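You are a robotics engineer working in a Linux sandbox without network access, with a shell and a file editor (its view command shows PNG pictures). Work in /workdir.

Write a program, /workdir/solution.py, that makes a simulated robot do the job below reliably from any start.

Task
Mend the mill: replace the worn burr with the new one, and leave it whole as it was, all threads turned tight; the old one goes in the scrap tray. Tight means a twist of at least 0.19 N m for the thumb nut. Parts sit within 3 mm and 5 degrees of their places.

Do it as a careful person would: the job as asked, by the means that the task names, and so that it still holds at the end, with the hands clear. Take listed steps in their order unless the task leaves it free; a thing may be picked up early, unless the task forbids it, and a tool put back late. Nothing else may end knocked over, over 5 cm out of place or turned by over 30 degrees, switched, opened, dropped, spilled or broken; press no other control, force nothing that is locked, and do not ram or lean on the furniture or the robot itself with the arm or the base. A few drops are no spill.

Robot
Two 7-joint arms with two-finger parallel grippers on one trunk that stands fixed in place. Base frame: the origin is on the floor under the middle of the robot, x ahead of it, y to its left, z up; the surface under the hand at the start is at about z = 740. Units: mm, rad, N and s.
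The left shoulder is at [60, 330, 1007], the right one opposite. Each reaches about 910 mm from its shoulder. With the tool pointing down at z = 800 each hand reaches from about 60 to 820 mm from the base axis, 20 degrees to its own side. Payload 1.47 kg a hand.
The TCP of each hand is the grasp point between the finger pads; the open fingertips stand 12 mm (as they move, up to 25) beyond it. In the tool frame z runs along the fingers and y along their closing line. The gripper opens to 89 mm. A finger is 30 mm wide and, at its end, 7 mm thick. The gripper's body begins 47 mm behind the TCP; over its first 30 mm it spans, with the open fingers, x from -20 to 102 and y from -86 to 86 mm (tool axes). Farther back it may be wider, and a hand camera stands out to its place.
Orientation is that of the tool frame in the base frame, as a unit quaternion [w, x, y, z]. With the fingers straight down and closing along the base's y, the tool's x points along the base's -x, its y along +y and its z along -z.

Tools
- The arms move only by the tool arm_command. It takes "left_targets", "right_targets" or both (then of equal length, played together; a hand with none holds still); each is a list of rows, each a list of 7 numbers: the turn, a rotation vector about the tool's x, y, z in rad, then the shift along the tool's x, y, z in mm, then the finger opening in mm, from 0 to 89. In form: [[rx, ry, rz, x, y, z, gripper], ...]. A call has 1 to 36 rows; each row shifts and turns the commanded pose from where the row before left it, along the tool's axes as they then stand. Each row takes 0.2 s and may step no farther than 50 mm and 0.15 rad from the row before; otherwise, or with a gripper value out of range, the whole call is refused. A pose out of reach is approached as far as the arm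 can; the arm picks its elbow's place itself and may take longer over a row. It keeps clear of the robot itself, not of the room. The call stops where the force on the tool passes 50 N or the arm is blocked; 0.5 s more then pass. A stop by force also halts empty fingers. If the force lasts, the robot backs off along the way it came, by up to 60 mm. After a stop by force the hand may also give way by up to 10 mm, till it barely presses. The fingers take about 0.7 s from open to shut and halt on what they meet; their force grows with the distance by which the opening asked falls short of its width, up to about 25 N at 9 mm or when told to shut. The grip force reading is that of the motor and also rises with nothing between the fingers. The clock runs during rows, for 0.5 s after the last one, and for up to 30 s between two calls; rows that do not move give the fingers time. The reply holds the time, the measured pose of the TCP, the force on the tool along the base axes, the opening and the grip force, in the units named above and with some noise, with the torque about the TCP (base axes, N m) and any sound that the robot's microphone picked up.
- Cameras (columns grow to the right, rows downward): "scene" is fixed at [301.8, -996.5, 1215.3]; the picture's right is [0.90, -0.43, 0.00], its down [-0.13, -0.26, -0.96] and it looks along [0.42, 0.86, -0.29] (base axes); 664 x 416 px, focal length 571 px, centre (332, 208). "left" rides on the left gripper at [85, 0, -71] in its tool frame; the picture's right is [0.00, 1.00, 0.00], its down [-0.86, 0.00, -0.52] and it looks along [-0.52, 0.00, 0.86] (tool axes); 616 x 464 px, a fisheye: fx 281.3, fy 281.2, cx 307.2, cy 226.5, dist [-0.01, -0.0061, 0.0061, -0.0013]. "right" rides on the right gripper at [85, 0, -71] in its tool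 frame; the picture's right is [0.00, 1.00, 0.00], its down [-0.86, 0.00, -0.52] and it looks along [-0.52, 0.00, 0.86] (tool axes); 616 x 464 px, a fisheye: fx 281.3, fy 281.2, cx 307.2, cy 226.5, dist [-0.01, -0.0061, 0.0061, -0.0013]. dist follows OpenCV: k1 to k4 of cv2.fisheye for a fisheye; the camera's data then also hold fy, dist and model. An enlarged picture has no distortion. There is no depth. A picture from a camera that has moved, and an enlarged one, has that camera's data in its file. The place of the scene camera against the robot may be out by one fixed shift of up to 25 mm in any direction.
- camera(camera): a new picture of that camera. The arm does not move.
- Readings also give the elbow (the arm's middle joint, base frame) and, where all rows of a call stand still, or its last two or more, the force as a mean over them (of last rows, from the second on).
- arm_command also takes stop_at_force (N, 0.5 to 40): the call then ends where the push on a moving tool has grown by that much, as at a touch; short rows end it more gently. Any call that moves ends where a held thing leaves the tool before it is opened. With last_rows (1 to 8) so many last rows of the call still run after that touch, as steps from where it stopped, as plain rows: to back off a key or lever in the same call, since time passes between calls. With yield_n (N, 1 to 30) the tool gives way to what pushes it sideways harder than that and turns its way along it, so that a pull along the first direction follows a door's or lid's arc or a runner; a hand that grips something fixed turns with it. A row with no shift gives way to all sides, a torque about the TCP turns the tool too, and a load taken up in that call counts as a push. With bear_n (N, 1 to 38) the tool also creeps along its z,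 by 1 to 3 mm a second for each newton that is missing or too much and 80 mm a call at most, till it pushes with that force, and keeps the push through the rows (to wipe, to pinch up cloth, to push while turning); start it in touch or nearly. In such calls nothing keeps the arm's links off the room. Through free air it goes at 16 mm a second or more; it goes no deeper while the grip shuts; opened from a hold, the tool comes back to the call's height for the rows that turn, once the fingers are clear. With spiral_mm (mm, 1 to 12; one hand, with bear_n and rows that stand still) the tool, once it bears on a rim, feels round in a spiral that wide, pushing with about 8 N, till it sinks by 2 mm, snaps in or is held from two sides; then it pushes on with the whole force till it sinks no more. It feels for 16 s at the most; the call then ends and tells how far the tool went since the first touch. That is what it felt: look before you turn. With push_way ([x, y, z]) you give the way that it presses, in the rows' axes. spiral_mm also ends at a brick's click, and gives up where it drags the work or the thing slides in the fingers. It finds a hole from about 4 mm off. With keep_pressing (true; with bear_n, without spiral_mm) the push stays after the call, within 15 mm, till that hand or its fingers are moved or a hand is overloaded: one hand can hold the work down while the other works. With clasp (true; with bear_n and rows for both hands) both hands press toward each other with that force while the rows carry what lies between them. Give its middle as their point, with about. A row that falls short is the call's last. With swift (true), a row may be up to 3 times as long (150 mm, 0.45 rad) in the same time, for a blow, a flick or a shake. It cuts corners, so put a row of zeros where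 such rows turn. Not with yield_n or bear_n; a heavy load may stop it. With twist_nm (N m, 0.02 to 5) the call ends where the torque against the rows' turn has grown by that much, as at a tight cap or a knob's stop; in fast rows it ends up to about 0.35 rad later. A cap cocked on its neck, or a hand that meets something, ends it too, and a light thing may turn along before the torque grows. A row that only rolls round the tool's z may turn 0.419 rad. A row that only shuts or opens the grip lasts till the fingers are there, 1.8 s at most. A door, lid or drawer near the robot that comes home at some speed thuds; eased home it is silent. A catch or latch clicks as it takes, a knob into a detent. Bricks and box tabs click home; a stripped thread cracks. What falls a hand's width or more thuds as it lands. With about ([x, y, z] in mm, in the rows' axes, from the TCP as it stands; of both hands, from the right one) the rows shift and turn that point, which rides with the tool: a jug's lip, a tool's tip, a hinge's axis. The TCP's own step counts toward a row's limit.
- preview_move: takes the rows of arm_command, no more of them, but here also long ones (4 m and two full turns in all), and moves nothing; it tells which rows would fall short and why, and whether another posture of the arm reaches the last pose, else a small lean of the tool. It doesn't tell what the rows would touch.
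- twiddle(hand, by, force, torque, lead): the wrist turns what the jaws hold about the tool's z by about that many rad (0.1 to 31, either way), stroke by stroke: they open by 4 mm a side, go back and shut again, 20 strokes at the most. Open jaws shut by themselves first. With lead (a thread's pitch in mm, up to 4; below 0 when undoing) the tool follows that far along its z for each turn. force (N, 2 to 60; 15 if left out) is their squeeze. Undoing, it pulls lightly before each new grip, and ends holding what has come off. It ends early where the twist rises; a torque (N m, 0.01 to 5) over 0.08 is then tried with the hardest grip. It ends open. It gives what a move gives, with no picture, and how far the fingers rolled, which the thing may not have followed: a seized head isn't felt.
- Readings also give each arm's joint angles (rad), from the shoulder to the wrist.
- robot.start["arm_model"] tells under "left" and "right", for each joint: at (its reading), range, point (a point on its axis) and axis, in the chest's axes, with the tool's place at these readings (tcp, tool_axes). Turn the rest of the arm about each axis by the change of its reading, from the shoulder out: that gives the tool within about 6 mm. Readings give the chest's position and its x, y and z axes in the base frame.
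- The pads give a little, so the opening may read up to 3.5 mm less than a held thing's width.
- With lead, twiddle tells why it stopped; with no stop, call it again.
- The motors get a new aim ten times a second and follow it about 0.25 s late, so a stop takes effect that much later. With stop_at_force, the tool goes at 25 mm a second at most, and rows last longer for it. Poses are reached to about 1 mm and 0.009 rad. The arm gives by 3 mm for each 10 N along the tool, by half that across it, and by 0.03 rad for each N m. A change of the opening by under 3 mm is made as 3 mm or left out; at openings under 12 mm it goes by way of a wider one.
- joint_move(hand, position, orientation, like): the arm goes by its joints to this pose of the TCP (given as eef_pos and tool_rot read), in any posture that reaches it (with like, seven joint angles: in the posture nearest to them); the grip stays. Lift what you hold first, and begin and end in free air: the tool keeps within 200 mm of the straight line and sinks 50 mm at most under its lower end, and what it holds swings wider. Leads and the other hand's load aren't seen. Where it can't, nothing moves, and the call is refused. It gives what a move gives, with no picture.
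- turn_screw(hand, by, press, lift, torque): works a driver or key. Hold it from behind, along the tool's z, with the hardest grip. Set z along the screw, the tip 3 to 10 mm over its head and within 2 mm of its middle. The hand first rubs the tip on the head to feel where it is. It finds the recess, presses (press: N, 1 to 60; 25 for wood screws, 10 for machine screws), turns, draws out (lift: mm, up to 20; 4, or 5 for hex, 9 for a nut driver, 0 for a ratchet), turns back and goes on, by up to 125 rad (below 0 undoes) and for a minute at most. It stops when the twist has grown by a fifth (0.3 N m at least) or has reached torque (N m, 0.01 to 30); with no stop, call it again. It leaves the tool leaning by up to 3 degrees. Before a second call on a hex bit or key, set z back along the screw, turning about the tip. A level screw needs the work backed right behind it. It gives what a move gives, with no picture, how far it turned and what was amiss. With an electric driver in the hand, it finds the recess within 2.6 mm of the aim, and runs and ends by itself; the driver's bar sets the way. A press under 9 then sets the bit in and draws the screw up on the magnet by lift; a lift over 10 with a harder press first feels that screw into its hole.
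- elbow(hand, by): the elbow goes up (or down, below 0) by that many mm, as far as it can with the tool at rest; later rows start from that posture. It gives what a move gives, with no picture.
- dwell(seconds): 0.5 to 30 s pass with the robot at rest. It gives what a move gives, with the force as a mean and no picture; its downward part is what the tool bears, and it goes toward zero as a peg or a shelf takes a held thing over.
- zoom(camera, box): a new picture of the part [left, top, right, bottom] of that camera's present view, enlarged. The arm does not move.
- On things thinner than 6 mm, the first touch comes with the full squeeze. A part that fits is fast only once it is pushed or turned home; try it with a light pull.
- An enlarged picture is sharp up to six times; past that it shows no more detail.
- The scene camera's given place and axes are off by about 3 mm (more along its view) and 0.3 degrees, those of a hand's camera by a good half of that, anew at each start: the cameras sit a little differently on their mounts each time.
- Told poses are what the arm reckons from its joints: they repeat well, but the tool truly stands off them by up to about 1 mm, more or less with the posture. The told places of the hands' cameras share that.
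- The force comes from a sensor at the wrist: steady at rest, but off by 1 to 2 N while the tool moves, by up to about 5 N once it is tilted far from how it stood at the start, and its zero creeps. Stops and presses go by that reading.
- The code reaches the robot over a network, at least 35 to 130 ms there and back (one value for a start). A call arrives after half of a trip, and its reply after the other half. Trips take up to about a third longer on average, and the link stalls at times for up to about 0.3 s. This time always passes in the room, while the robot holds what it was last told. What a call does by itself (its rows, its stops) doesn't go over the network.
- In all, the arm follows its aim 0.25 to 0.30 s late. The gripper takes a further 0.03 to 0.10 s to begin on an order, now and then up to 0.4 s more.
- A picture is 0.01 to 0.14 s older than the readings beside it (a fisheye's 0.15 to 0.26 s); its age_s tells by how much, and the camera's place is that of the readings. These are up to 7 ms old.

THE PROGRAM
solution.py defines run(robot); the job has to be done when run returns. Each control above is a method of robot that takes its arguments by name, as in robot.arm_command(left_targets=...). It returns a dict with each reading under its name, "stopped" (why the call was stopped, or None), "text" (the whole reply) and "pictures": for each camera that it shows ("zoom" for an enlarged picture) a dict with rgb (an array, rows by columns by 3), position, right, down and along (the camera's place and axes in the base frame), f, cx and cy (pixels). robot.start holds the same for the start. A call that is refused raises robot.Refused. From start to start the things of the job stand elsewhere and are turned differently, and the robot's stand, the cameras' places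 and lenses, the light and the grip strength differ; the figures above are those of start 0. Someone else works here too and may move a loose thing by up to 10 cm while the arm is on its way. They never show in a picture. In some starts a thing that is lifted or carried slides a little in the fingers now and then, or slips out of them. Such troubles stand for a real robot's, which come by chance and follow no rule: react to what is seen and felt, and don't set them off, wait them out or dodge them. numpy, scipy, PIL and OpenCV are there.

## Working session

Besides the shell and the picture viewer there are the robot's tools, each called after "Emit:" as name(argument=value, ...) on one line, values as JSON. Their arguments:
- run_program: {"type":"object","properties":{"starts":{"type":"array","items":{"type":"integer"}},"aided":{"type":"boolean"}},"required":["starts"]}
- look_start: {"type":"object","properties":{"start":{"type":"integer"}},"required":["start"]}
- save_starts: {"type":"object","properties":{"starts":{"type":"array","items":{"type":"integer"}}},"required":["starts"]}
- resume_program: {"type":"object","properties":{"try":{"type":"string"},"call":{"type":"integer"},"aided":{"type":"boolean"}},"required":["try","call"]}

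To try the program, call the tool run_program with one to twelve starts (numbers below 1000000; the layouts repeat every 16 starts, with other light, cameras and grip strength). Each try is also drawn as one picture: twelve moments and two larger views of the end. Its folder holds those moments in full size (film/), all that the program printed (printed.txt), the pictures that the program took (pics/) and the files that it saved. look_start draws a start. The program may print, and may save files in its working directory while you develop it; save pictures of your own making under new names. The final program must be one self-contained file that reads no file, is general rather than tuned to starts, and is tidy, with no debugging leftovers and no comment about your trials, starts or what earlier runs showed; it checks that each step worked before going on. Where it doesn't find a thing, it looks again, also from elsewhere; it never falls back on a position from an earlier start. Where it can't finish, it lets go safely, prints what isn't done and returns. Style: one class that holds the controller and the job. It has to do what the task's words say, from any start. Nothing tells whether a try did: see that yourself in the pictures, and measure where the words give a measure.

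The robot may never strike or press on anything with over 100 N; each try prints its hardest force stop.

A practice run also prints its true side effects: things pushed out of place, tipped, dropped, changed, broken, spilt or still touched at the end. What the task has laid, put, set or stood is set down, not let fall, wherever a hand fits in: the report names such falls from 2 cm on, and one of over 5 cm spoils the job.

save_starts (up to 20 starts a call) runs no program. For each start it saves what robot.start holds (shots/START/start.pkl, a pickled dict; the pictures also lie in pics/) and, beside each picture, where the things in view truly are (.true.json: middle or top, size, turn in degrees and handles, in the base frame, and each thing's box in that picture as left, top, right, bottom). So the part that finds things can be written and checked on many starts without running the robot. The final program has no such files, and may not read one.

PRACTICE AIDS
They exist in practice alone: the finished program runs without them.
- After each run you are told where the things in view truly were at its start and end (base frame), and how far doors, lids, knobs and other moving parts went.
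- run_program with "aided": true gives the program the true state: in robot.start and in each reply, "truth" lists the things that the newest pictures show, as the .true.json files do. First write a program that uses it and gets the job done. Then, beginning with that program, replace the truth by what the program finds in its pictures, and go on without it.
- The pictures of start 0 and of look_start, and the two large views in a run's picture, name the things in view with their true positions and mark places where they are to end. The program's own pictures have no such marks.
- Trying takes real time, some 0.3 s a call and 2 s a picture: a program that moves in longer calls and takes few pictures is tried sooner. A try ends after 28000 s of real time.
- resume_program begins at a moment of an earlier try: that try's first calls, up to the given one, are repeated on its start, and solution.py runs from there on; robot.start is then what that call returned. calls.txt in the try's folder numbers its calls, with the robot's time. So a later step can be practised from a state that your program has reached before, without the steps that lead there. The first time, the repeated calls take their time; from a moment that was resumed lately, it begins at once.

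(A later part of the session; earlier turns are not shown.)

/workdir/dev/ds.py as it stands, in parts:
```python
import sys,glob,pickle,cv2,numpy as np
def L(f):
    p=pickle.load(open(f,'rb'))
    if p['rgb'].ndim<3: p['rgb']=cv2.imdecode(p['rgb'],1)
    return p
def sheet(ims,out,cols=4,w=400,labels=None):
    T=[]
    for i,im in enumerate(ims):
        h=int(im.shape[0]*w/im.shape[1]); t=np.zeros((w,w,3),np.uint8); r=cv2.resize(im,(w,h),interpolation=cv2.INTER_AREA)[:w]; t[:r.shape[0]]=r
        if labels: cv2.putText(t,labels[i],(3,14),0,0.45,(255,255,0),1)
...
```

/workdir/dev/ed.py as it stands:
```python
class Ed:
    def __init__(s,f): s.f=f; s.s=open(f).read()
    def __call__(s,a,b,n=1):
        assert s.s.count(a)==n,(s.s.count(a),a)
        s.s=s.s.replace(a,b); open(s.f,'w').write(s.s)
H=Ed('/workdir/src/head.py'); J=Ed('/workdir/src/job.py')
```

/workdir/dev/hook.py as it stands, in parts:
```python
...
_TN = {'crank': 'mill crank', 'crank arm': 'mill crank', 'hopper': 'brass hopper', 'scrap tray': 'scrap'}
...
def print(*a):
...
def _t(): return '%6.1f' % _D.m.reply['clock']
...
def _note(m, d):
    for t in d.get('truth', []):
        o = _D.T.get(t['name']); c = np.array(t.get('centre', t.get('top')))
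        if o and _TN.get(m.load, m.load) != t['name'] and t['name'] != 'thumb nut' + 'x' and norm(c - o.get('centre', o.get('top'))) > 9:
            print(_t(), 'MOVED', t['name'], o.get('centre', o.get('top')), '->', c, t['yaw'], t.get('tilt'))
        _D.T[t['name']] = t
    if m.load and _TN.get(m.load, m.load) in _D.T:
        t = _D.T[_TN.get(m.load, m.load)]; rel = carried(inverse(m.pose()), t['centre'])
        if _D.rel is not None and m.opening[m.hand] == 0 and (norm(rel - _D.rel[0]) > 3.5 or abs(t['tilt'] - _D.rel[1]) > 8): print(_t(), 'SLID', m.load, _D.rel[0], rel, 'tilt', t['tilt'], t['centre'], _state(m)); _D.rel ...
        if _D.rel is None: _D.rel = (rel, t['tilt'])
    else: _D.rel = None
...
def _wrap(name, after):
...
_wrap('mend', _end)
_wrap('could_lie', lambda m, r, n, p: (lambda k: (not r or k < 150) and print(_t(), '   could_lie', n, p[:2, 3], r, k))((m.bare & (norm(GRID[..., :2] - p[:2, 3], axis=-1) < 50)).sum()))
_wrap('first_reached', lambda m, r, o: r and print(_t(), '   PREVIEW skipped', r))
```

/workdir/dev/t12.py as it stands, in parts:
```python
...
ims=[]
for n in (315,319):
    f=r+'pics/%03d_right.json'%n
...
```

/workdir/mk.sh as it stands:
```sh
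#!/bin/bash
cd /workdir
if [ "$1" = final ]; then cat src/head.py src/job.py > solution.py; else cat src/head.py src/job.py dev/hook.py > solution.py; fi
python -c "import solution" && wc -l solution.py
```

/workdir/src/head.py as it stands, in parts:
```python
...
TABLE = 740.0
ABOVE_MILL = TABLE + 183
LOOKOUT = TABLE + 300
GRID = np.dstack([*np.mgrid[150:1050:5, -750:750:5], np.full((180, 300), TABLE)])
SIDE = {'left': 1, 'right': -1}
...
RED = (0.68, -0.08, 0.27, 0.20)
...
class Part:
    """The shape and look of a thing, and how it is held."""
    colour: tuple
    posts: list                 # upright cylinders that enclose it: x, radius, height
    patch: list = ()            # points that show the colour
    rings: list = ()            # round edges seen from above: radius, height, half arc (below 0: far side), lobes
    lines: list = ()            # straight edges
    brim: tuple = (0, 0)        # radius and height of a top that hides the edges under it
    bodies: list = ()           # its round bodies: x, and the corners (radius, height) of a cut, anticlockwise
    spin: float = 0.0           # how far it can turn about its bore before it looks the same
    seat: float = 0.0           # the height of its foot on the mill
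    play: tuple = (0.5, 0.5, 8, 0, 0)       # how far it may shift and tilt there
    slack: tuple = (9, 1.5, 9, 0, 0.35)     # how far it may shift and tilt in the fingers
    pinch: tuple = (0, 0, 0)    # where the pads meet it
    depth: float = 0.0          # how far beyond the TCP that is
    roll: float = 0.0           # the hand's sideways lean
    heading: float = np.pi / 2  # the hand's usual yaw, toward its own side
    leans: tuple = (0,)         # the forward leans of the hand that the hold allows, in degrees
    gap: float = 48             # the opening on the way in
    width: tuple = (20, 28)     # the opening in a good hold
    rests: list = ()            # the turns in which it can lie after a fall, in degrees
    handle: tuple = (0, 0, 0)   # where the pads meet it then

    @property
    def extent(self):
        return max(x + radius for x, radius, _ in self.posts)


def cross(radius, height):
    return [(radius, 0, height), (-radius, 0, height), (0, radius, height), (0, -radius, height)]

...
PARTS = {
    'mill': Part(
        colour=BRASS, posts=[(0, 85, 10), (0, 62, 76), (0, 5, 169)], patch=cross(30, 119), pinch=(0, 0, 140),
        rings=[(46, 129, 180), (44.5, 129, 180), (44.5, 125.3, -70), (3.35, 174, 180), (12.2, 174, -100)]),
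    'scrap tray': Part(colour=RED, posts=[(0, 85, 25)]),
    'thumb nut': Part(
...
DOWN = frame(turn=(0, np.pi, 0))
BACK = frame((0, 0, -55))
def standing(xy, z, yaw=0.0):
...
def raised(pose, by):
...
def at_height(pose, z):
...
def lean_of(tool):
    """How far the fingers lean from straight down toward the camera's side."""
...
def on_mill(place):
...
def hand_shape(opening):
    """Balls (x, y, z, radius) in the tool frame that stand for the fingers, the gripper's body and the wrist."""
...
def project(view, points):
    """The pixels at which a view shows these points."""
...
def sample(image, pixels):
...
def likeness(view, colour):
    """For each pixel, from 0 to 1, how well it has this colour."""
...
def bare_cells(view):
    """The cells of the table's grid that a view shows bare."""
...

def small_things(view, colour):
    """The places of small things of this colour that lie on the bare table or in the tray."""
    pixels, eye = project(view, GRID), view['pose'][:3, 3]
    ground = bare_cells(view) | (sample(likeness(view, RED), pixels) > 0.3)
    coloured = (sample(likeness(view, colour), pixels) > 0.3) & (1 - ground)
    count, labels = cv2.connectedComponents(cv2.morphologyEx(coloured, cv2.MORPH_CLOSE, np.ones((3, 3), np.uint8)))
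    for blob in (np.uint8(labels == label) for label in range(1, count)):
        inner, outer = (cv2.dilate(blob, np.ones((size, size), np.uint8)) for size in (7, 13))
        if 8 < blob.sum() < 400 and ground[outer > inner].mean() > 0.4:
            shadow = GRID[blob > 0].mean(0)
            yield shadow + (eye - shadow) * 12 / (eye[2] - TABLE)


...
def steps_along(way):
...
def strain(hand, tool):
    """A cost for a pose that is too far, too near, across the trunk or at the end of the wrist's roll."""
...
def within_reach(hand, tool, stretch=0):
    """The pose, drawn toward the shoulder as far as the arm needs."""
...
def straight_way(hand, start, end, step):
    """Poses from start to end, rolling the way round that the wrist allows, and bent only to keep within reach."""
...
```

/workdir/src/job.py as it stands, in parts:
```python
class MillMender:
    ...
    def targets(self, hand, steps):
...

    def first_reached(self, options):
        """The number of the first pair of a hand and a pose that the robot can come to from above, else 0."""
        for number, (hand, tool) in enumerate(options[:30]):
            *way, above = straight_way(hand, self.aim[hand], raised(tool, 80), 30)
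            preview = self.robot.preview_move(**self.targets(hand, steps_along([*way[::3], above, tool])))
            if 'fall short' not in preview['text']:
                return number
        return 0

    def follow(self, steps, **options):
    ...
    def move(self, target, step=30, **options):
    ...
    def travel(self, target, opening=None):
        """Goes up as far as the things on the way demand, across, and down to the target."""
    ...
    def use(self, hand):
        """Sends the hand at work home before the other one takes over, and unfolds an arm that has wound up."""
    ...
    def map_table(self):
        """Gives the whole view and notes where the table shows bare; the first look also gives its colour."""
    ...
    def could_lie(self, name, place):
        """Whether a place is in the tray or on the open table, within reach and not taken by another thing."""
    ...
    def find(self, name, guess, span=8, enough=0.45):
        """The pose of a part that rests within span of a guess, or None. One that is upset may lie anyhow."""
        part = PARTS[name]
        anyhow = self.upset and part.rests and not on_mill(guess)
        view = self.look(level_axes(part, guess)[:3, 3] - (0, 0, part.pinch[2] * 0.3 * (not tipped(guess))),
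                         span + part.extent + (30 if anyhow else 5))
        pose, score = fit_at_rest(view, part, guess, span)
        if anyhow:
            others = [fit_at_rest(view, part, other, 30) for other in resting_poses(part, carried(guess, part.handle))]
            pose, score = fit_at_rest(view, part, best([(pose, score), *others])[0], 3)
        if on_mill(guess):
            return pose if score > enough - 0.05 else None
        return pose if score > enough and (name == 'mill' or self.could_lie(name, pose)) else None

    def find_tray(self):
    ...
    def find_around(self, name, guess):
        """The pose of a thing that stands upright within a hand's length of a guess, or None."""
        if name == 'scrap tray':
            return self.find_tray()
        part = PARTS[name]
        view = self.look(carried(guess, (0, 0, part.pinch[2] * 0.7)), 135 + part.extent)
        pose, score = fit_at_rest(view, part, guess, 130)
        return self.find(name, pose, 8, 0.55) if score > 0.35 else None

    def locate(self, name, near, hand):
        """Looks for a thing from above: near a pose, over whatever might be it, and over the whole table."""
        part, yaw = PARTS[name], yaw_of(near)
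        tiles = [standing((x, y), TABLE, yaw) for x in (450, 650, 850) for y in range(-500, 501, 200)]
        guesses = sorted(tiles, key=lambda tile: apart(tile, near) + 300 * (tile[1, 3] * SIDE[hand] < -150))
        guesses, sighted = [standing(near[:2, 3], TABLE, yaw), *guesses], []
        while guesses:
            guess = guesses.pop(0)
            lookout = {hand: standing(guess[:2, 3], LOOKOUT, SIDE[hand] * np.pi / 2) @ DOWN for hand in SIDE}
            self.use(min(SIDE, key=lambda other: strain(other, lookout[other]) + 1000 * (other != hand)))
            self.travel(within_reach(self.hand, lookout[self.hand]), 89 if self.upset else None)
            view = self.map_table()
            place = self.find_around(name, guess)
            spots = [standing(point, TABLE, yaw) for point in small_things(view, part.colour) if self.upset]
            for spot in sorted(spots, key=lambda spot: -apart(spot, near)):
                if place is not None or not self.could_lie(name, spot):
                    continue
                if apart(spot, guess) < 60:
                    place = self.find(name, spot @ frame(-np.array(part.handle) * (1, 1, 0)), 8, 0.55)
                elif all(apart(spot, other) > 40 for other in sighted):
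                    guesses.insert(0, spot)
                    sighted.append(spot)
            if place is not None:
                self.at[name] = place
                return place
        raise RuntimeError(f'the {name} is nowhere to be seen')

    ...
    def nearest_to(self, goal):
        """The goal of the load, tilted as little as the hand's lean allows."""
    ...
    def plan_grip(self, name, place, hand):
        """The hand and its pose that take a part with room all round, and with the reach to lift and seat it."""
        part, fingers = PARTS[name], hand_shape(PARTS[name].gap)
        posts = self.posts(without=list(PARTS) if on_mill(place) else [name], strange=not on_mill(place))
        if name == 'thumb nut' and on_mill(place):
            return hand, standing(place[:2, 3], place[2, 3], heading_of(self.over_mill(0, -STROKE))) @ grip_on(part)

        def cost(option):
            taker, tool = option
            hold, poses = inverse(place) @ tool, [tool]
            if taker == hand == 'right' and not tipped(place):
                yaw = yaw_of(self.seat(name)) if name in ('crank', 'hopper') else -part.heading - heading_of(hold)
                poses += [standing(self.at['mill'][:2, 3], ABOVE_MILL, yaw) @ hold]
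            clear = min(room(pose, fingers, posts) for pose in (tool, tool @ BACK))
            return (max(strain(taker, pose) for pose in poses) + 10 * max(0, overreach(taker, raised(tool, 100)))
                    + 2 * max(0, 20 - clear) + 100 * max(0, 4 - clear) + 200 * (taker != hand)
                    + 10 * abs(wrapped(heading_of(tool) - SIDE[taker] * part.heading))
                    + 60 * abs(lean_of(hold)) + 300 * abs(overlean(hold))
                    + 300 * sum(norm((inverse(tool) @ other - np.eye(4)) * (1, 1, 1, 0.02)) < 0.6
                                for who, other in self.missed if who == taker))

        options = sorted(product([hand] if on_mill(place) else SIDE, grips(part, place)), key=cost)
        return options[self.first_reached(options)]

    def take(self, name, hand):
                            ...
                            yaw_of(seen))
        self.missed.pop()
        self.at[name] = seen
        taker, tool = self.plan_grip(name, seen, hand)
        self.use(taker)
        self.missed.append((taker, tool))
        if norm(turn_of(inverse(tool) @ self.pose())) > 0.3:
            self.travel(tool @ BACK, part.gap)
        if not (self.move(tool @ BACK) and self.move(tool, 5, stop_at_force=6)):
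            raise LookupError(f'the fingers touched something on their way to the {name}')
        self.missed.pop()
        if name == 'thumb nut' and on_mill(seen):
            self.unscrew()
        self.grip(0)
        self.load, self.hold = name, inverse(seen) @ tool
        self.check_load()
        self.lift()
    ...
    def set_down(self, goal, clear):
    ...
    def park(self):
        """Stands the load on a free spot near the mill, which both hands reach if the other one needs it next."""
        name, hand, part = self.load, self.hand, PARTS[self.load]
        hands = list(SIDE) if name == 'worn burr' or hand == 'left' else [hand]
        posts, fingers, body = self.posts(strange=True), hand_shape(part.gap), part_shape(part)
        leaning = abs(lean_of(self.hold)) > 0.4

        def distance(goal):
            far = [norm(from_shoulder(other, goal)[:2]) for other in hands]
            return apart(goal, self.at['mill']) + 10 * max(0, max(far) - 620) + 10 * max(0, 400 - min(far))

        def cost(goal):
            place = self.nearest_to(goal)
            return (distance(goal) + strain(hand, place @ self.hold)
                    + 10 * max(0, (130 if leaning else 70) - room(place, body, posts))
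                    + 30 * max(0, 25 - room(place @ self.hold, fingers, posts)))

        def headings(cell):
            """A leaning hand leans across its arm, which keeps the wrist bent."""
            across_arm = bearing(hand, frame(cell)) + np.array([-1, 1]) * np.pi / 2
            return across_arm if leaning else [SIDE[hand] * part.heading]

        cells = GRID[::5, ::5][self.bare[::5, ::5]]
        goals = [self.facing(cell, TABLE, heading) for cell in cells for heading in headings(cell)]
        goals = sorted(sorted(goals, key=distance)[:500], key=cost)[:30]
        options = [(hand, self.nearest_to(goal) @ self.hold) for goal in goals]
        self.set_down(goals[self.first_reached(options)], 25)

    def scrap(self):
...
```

View /workdir/pics/s1.png

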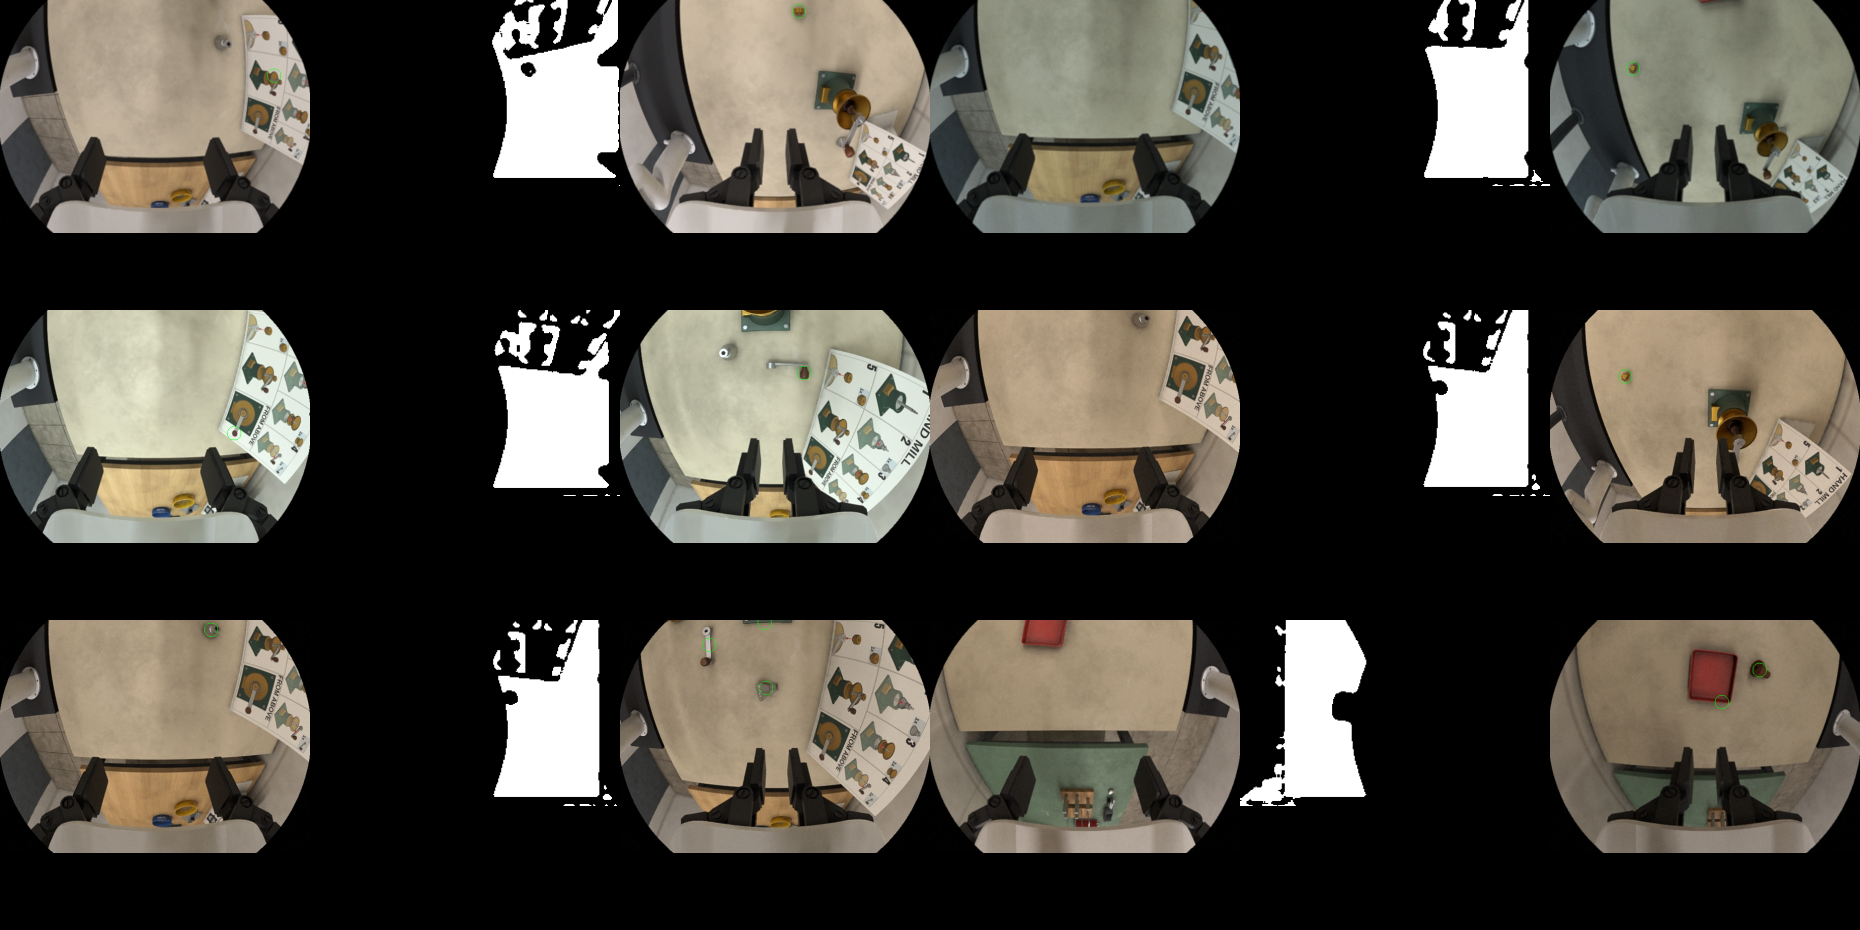

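```bash
cd /workdir/dev && sed -i 's/for n in (315,319)/for n in (315,)/' t12.py && python t12.py && echo ok
```

```text
ok
```

View /workdir/pics/s1.png

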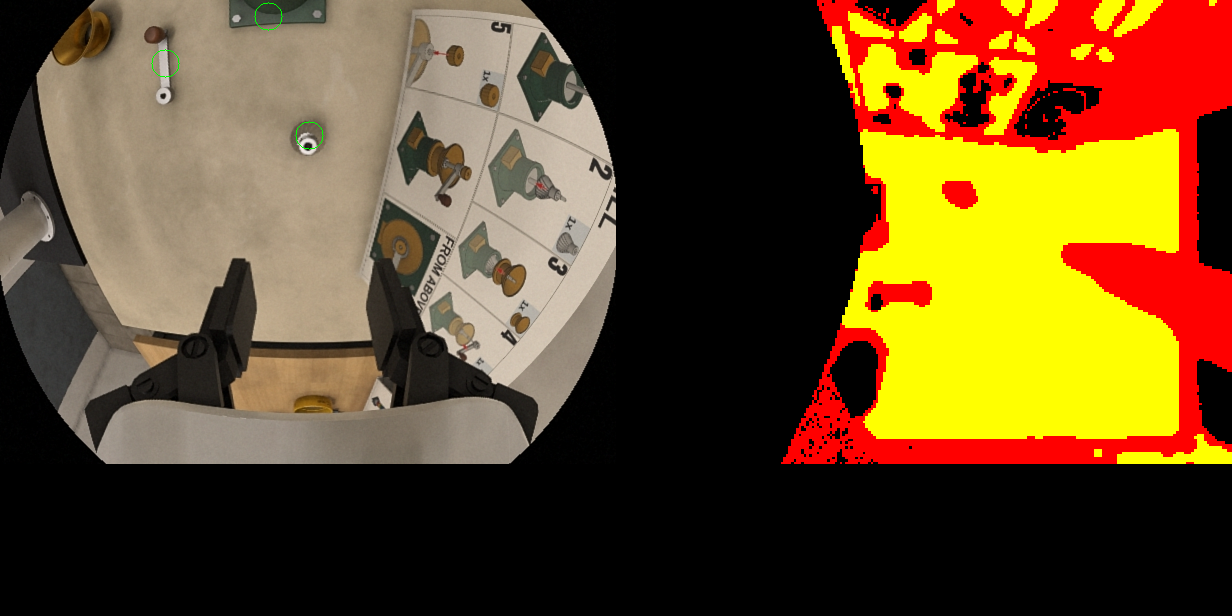

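```bash
cd /workdir/dev && sed -i 's/for n in (315,)/for n in (332,)/' t12.py && python t12.py && python -c "
import cv2; a=cv2.imread('../pics/s1.png')[:464]; b=cv2.resize(cv2.imread('../runs/029_start4/pics/333_zoom.png'),(464,464)); import numpy as np; cv2.imwrite('../pics/s1.png',np.hstack([a[:,:616],b]))" && echo ok
```

```text
ok
```

View /workdir/pics/s1.png

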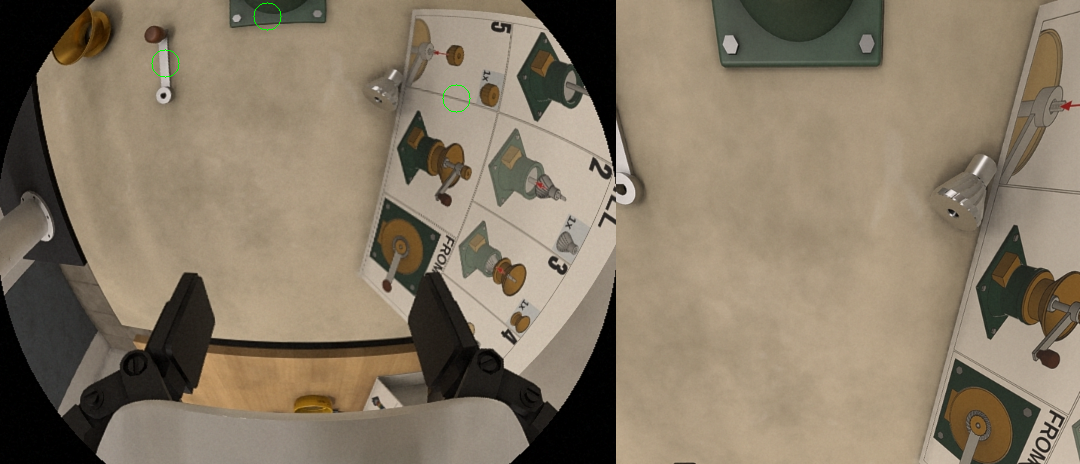

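```bash
cd /workdir/dev && cat > /tmp/e3.py <<'E'
from ed import *
H('''def small_things(view, colour):
    """The places of small things of this colour that lie on the bare table or in the tray."""
    pixels, eye = project(view, GRID), view['pose'][:3, 3]
    ground = bare_cells(view) | (sample(likeness(view, RED), pixels) > 0.3)
    coloured = (sample(likeness(view, colour), pixels) > 0.3) & (1 - ground)
''','''def small_things(view, colour, once_bare):
    """The places of small things of this colour that lie where the table was once seen bare."""
    ground, eye = bare_cells(view), view['pose'][:3, 3]
    coloured = (sample(likeness(view, colour), project(view, GRID)) > 0.3) & once_bare & (1 - ground)
''')
H('''    @property
    def extent(self):''','''    @property
    def snug(self):
        """The opening in which the fingers go round it."""
        return self.width[1] + 11

    @property
    def extent(self):''')
H('''# the opening on the way in''','''# the opening that leaves it in view''')
J('''        part, fingers = PARTS[name], hand_shape(PARTS[name].gap)''','''        part, fingers = PARTS[name], hand_shape(PARTS[name].snug)''')
J('''        if not (self.move(tool @ BACK) and self.move(tool, 5, stop_at_force=6)):''','''        self.opening[taker] = part.snug
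        if not (self.move(tool @ BACK) and self.move(tool, 5, stop_at_force=6)):''')
J('''        if on_mill(guess):
            return pose if score > enough - 0.05 else None
        return pose if score > enough and (name == 'mill' or self.could_lie(name, pose)) else None
''','''        if on_mill(guess) or name == 'mill':
            return pose if score > enough - 0.05 * on_mill(guess) else None
        return pose if score > (enough if self.could_lie(name, pose) else 0.75) else None
''')
J('''        return self.find(name, pose, 8, 0.55) if score > 0.35 else None''','''        return self.find(name, pose, 8, 0.55) if score > (0.2 if self.upset else 0.35) else None''')
J('''            lookout = {hand: standing(guess[:2, 3], LOOKOUT, SIDE[hand] * np.pi / 2) @ DOWN for hand in SIDE}
            self.use(min(SIDE, key=lambda other: strain(other, lookout[other]) + 1000 * (other != hand)))
            self.travel(within_reach(self.hand, lookout[self.hand]), 89 if self.upset else None)
            view = self.map_table()
            place = self.find_around(name, guess)
            spots = [standing(point, TABLE, yaw) for point in small_things(view, part.colour) if self.upset]
''','''            if not self.look_over(guess, hand):
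                continue
            view = self.map_table()
            place = self.find_around(name, guess)
            self.upset |= place is None and name in self.at
            spots = [standing(point, TABLE, yaw) for point in small_things(view, part.colour, self.bare)
                     if self.upset and part.rests]
''')
J('''    def locate(self, name, near, hand):''','''    def look_over(self, place, hand):
        """Takes this hand, or else the other, high over a place; tells whether one could go there."""
        options = [(one, standing(place[:2, 3], LOOKOUT, SIDE[one] * np.pi / 2) @ DOWN) for one in SIDE]
        for one, tool in sorted(options, key=lambda option: strain(*option) + 1000 * (option[0] != hand)):
            if self.reaches(one, tool := within_reach(one, tool)):
                self.use(one)
                self.travel(tool, 89 if self.upset else None)
                return True
        return False

    def locate(self, name, near, hand):''')
J('''    def first_reached(self, options):
        """The number of the first pair of a hand and a pose that the robot can come to from above, else 0."""
        for number, (hand, tool) in enumerate(options[:30]):
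            *way, above = straight_way(hand, self.aim[hand], raised(tool, 80), 30)
            preview = self.robot.preview_move(**self.targets(hand, steps_along([*way[::3], above, tool])))
            if 'fall short' not in preview['text']:
                return number
        return 0
''','''    def reaches(self, hand, tool):
        """Asks the robot whether a hand can come to a pose from above."""
        *way, above = straight_way(hand, self.aim[hand], at_height(tool, max(ABOVE_MILL, tool[2, 3])), 30)
        preview = self.robot.preview_move(**self.targets(hand, steps_along([*way[::3], above, tool])))
        return 'fall short' not in preview['text']
''')
J('''        return options[self.first_reached(options)]
''','''        return next((option for option in options[:30] if self.reaches(*option)), options[0])
''')
J('''        options = [(hand, self.nearest_to(goal) @ self.hold) for goal in goals]
        self.set_down(goals[self.first_reached(options)], 25)
''','''        self.set_down(next((goal for goal in goals if self.reaches(hand, self.nearest_to(goal) @ self.hold)), goals[0]), 25)
''')
E
PYTHONPATH=. python /tmp/e3.py; python - <<'E'
s=open('hook.py').read()
s=s.replace("_wrap('first_reached', lambda m, r, o: r and print(_t(), '   PREVIEW skipped', r))","_wrap('reaches', lambda m, r, h, t: r or print(_t(), '   PREVIEW no', h, t[:3, 3], 'lean %.0f' % np.degrees(lean_of(t))))")
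s=s.replace("(lambda k: (not r or k < 150) and","(lambda k: (not r and _sys._getframe(3).f_code.co_name == 'find') and")
s=s.replace("if o and _TN.get(m.load, m.load) != t['name'] and t['name'] != 'thumb nut' + 'x'","if o and _TN.get(m.load, m.load) != t['name'] and t['name'] != 'corner post'")
open('hook.py','w').write(s)
E
cd .. && ./mk.sh
```

```text
1268 solution.py
```

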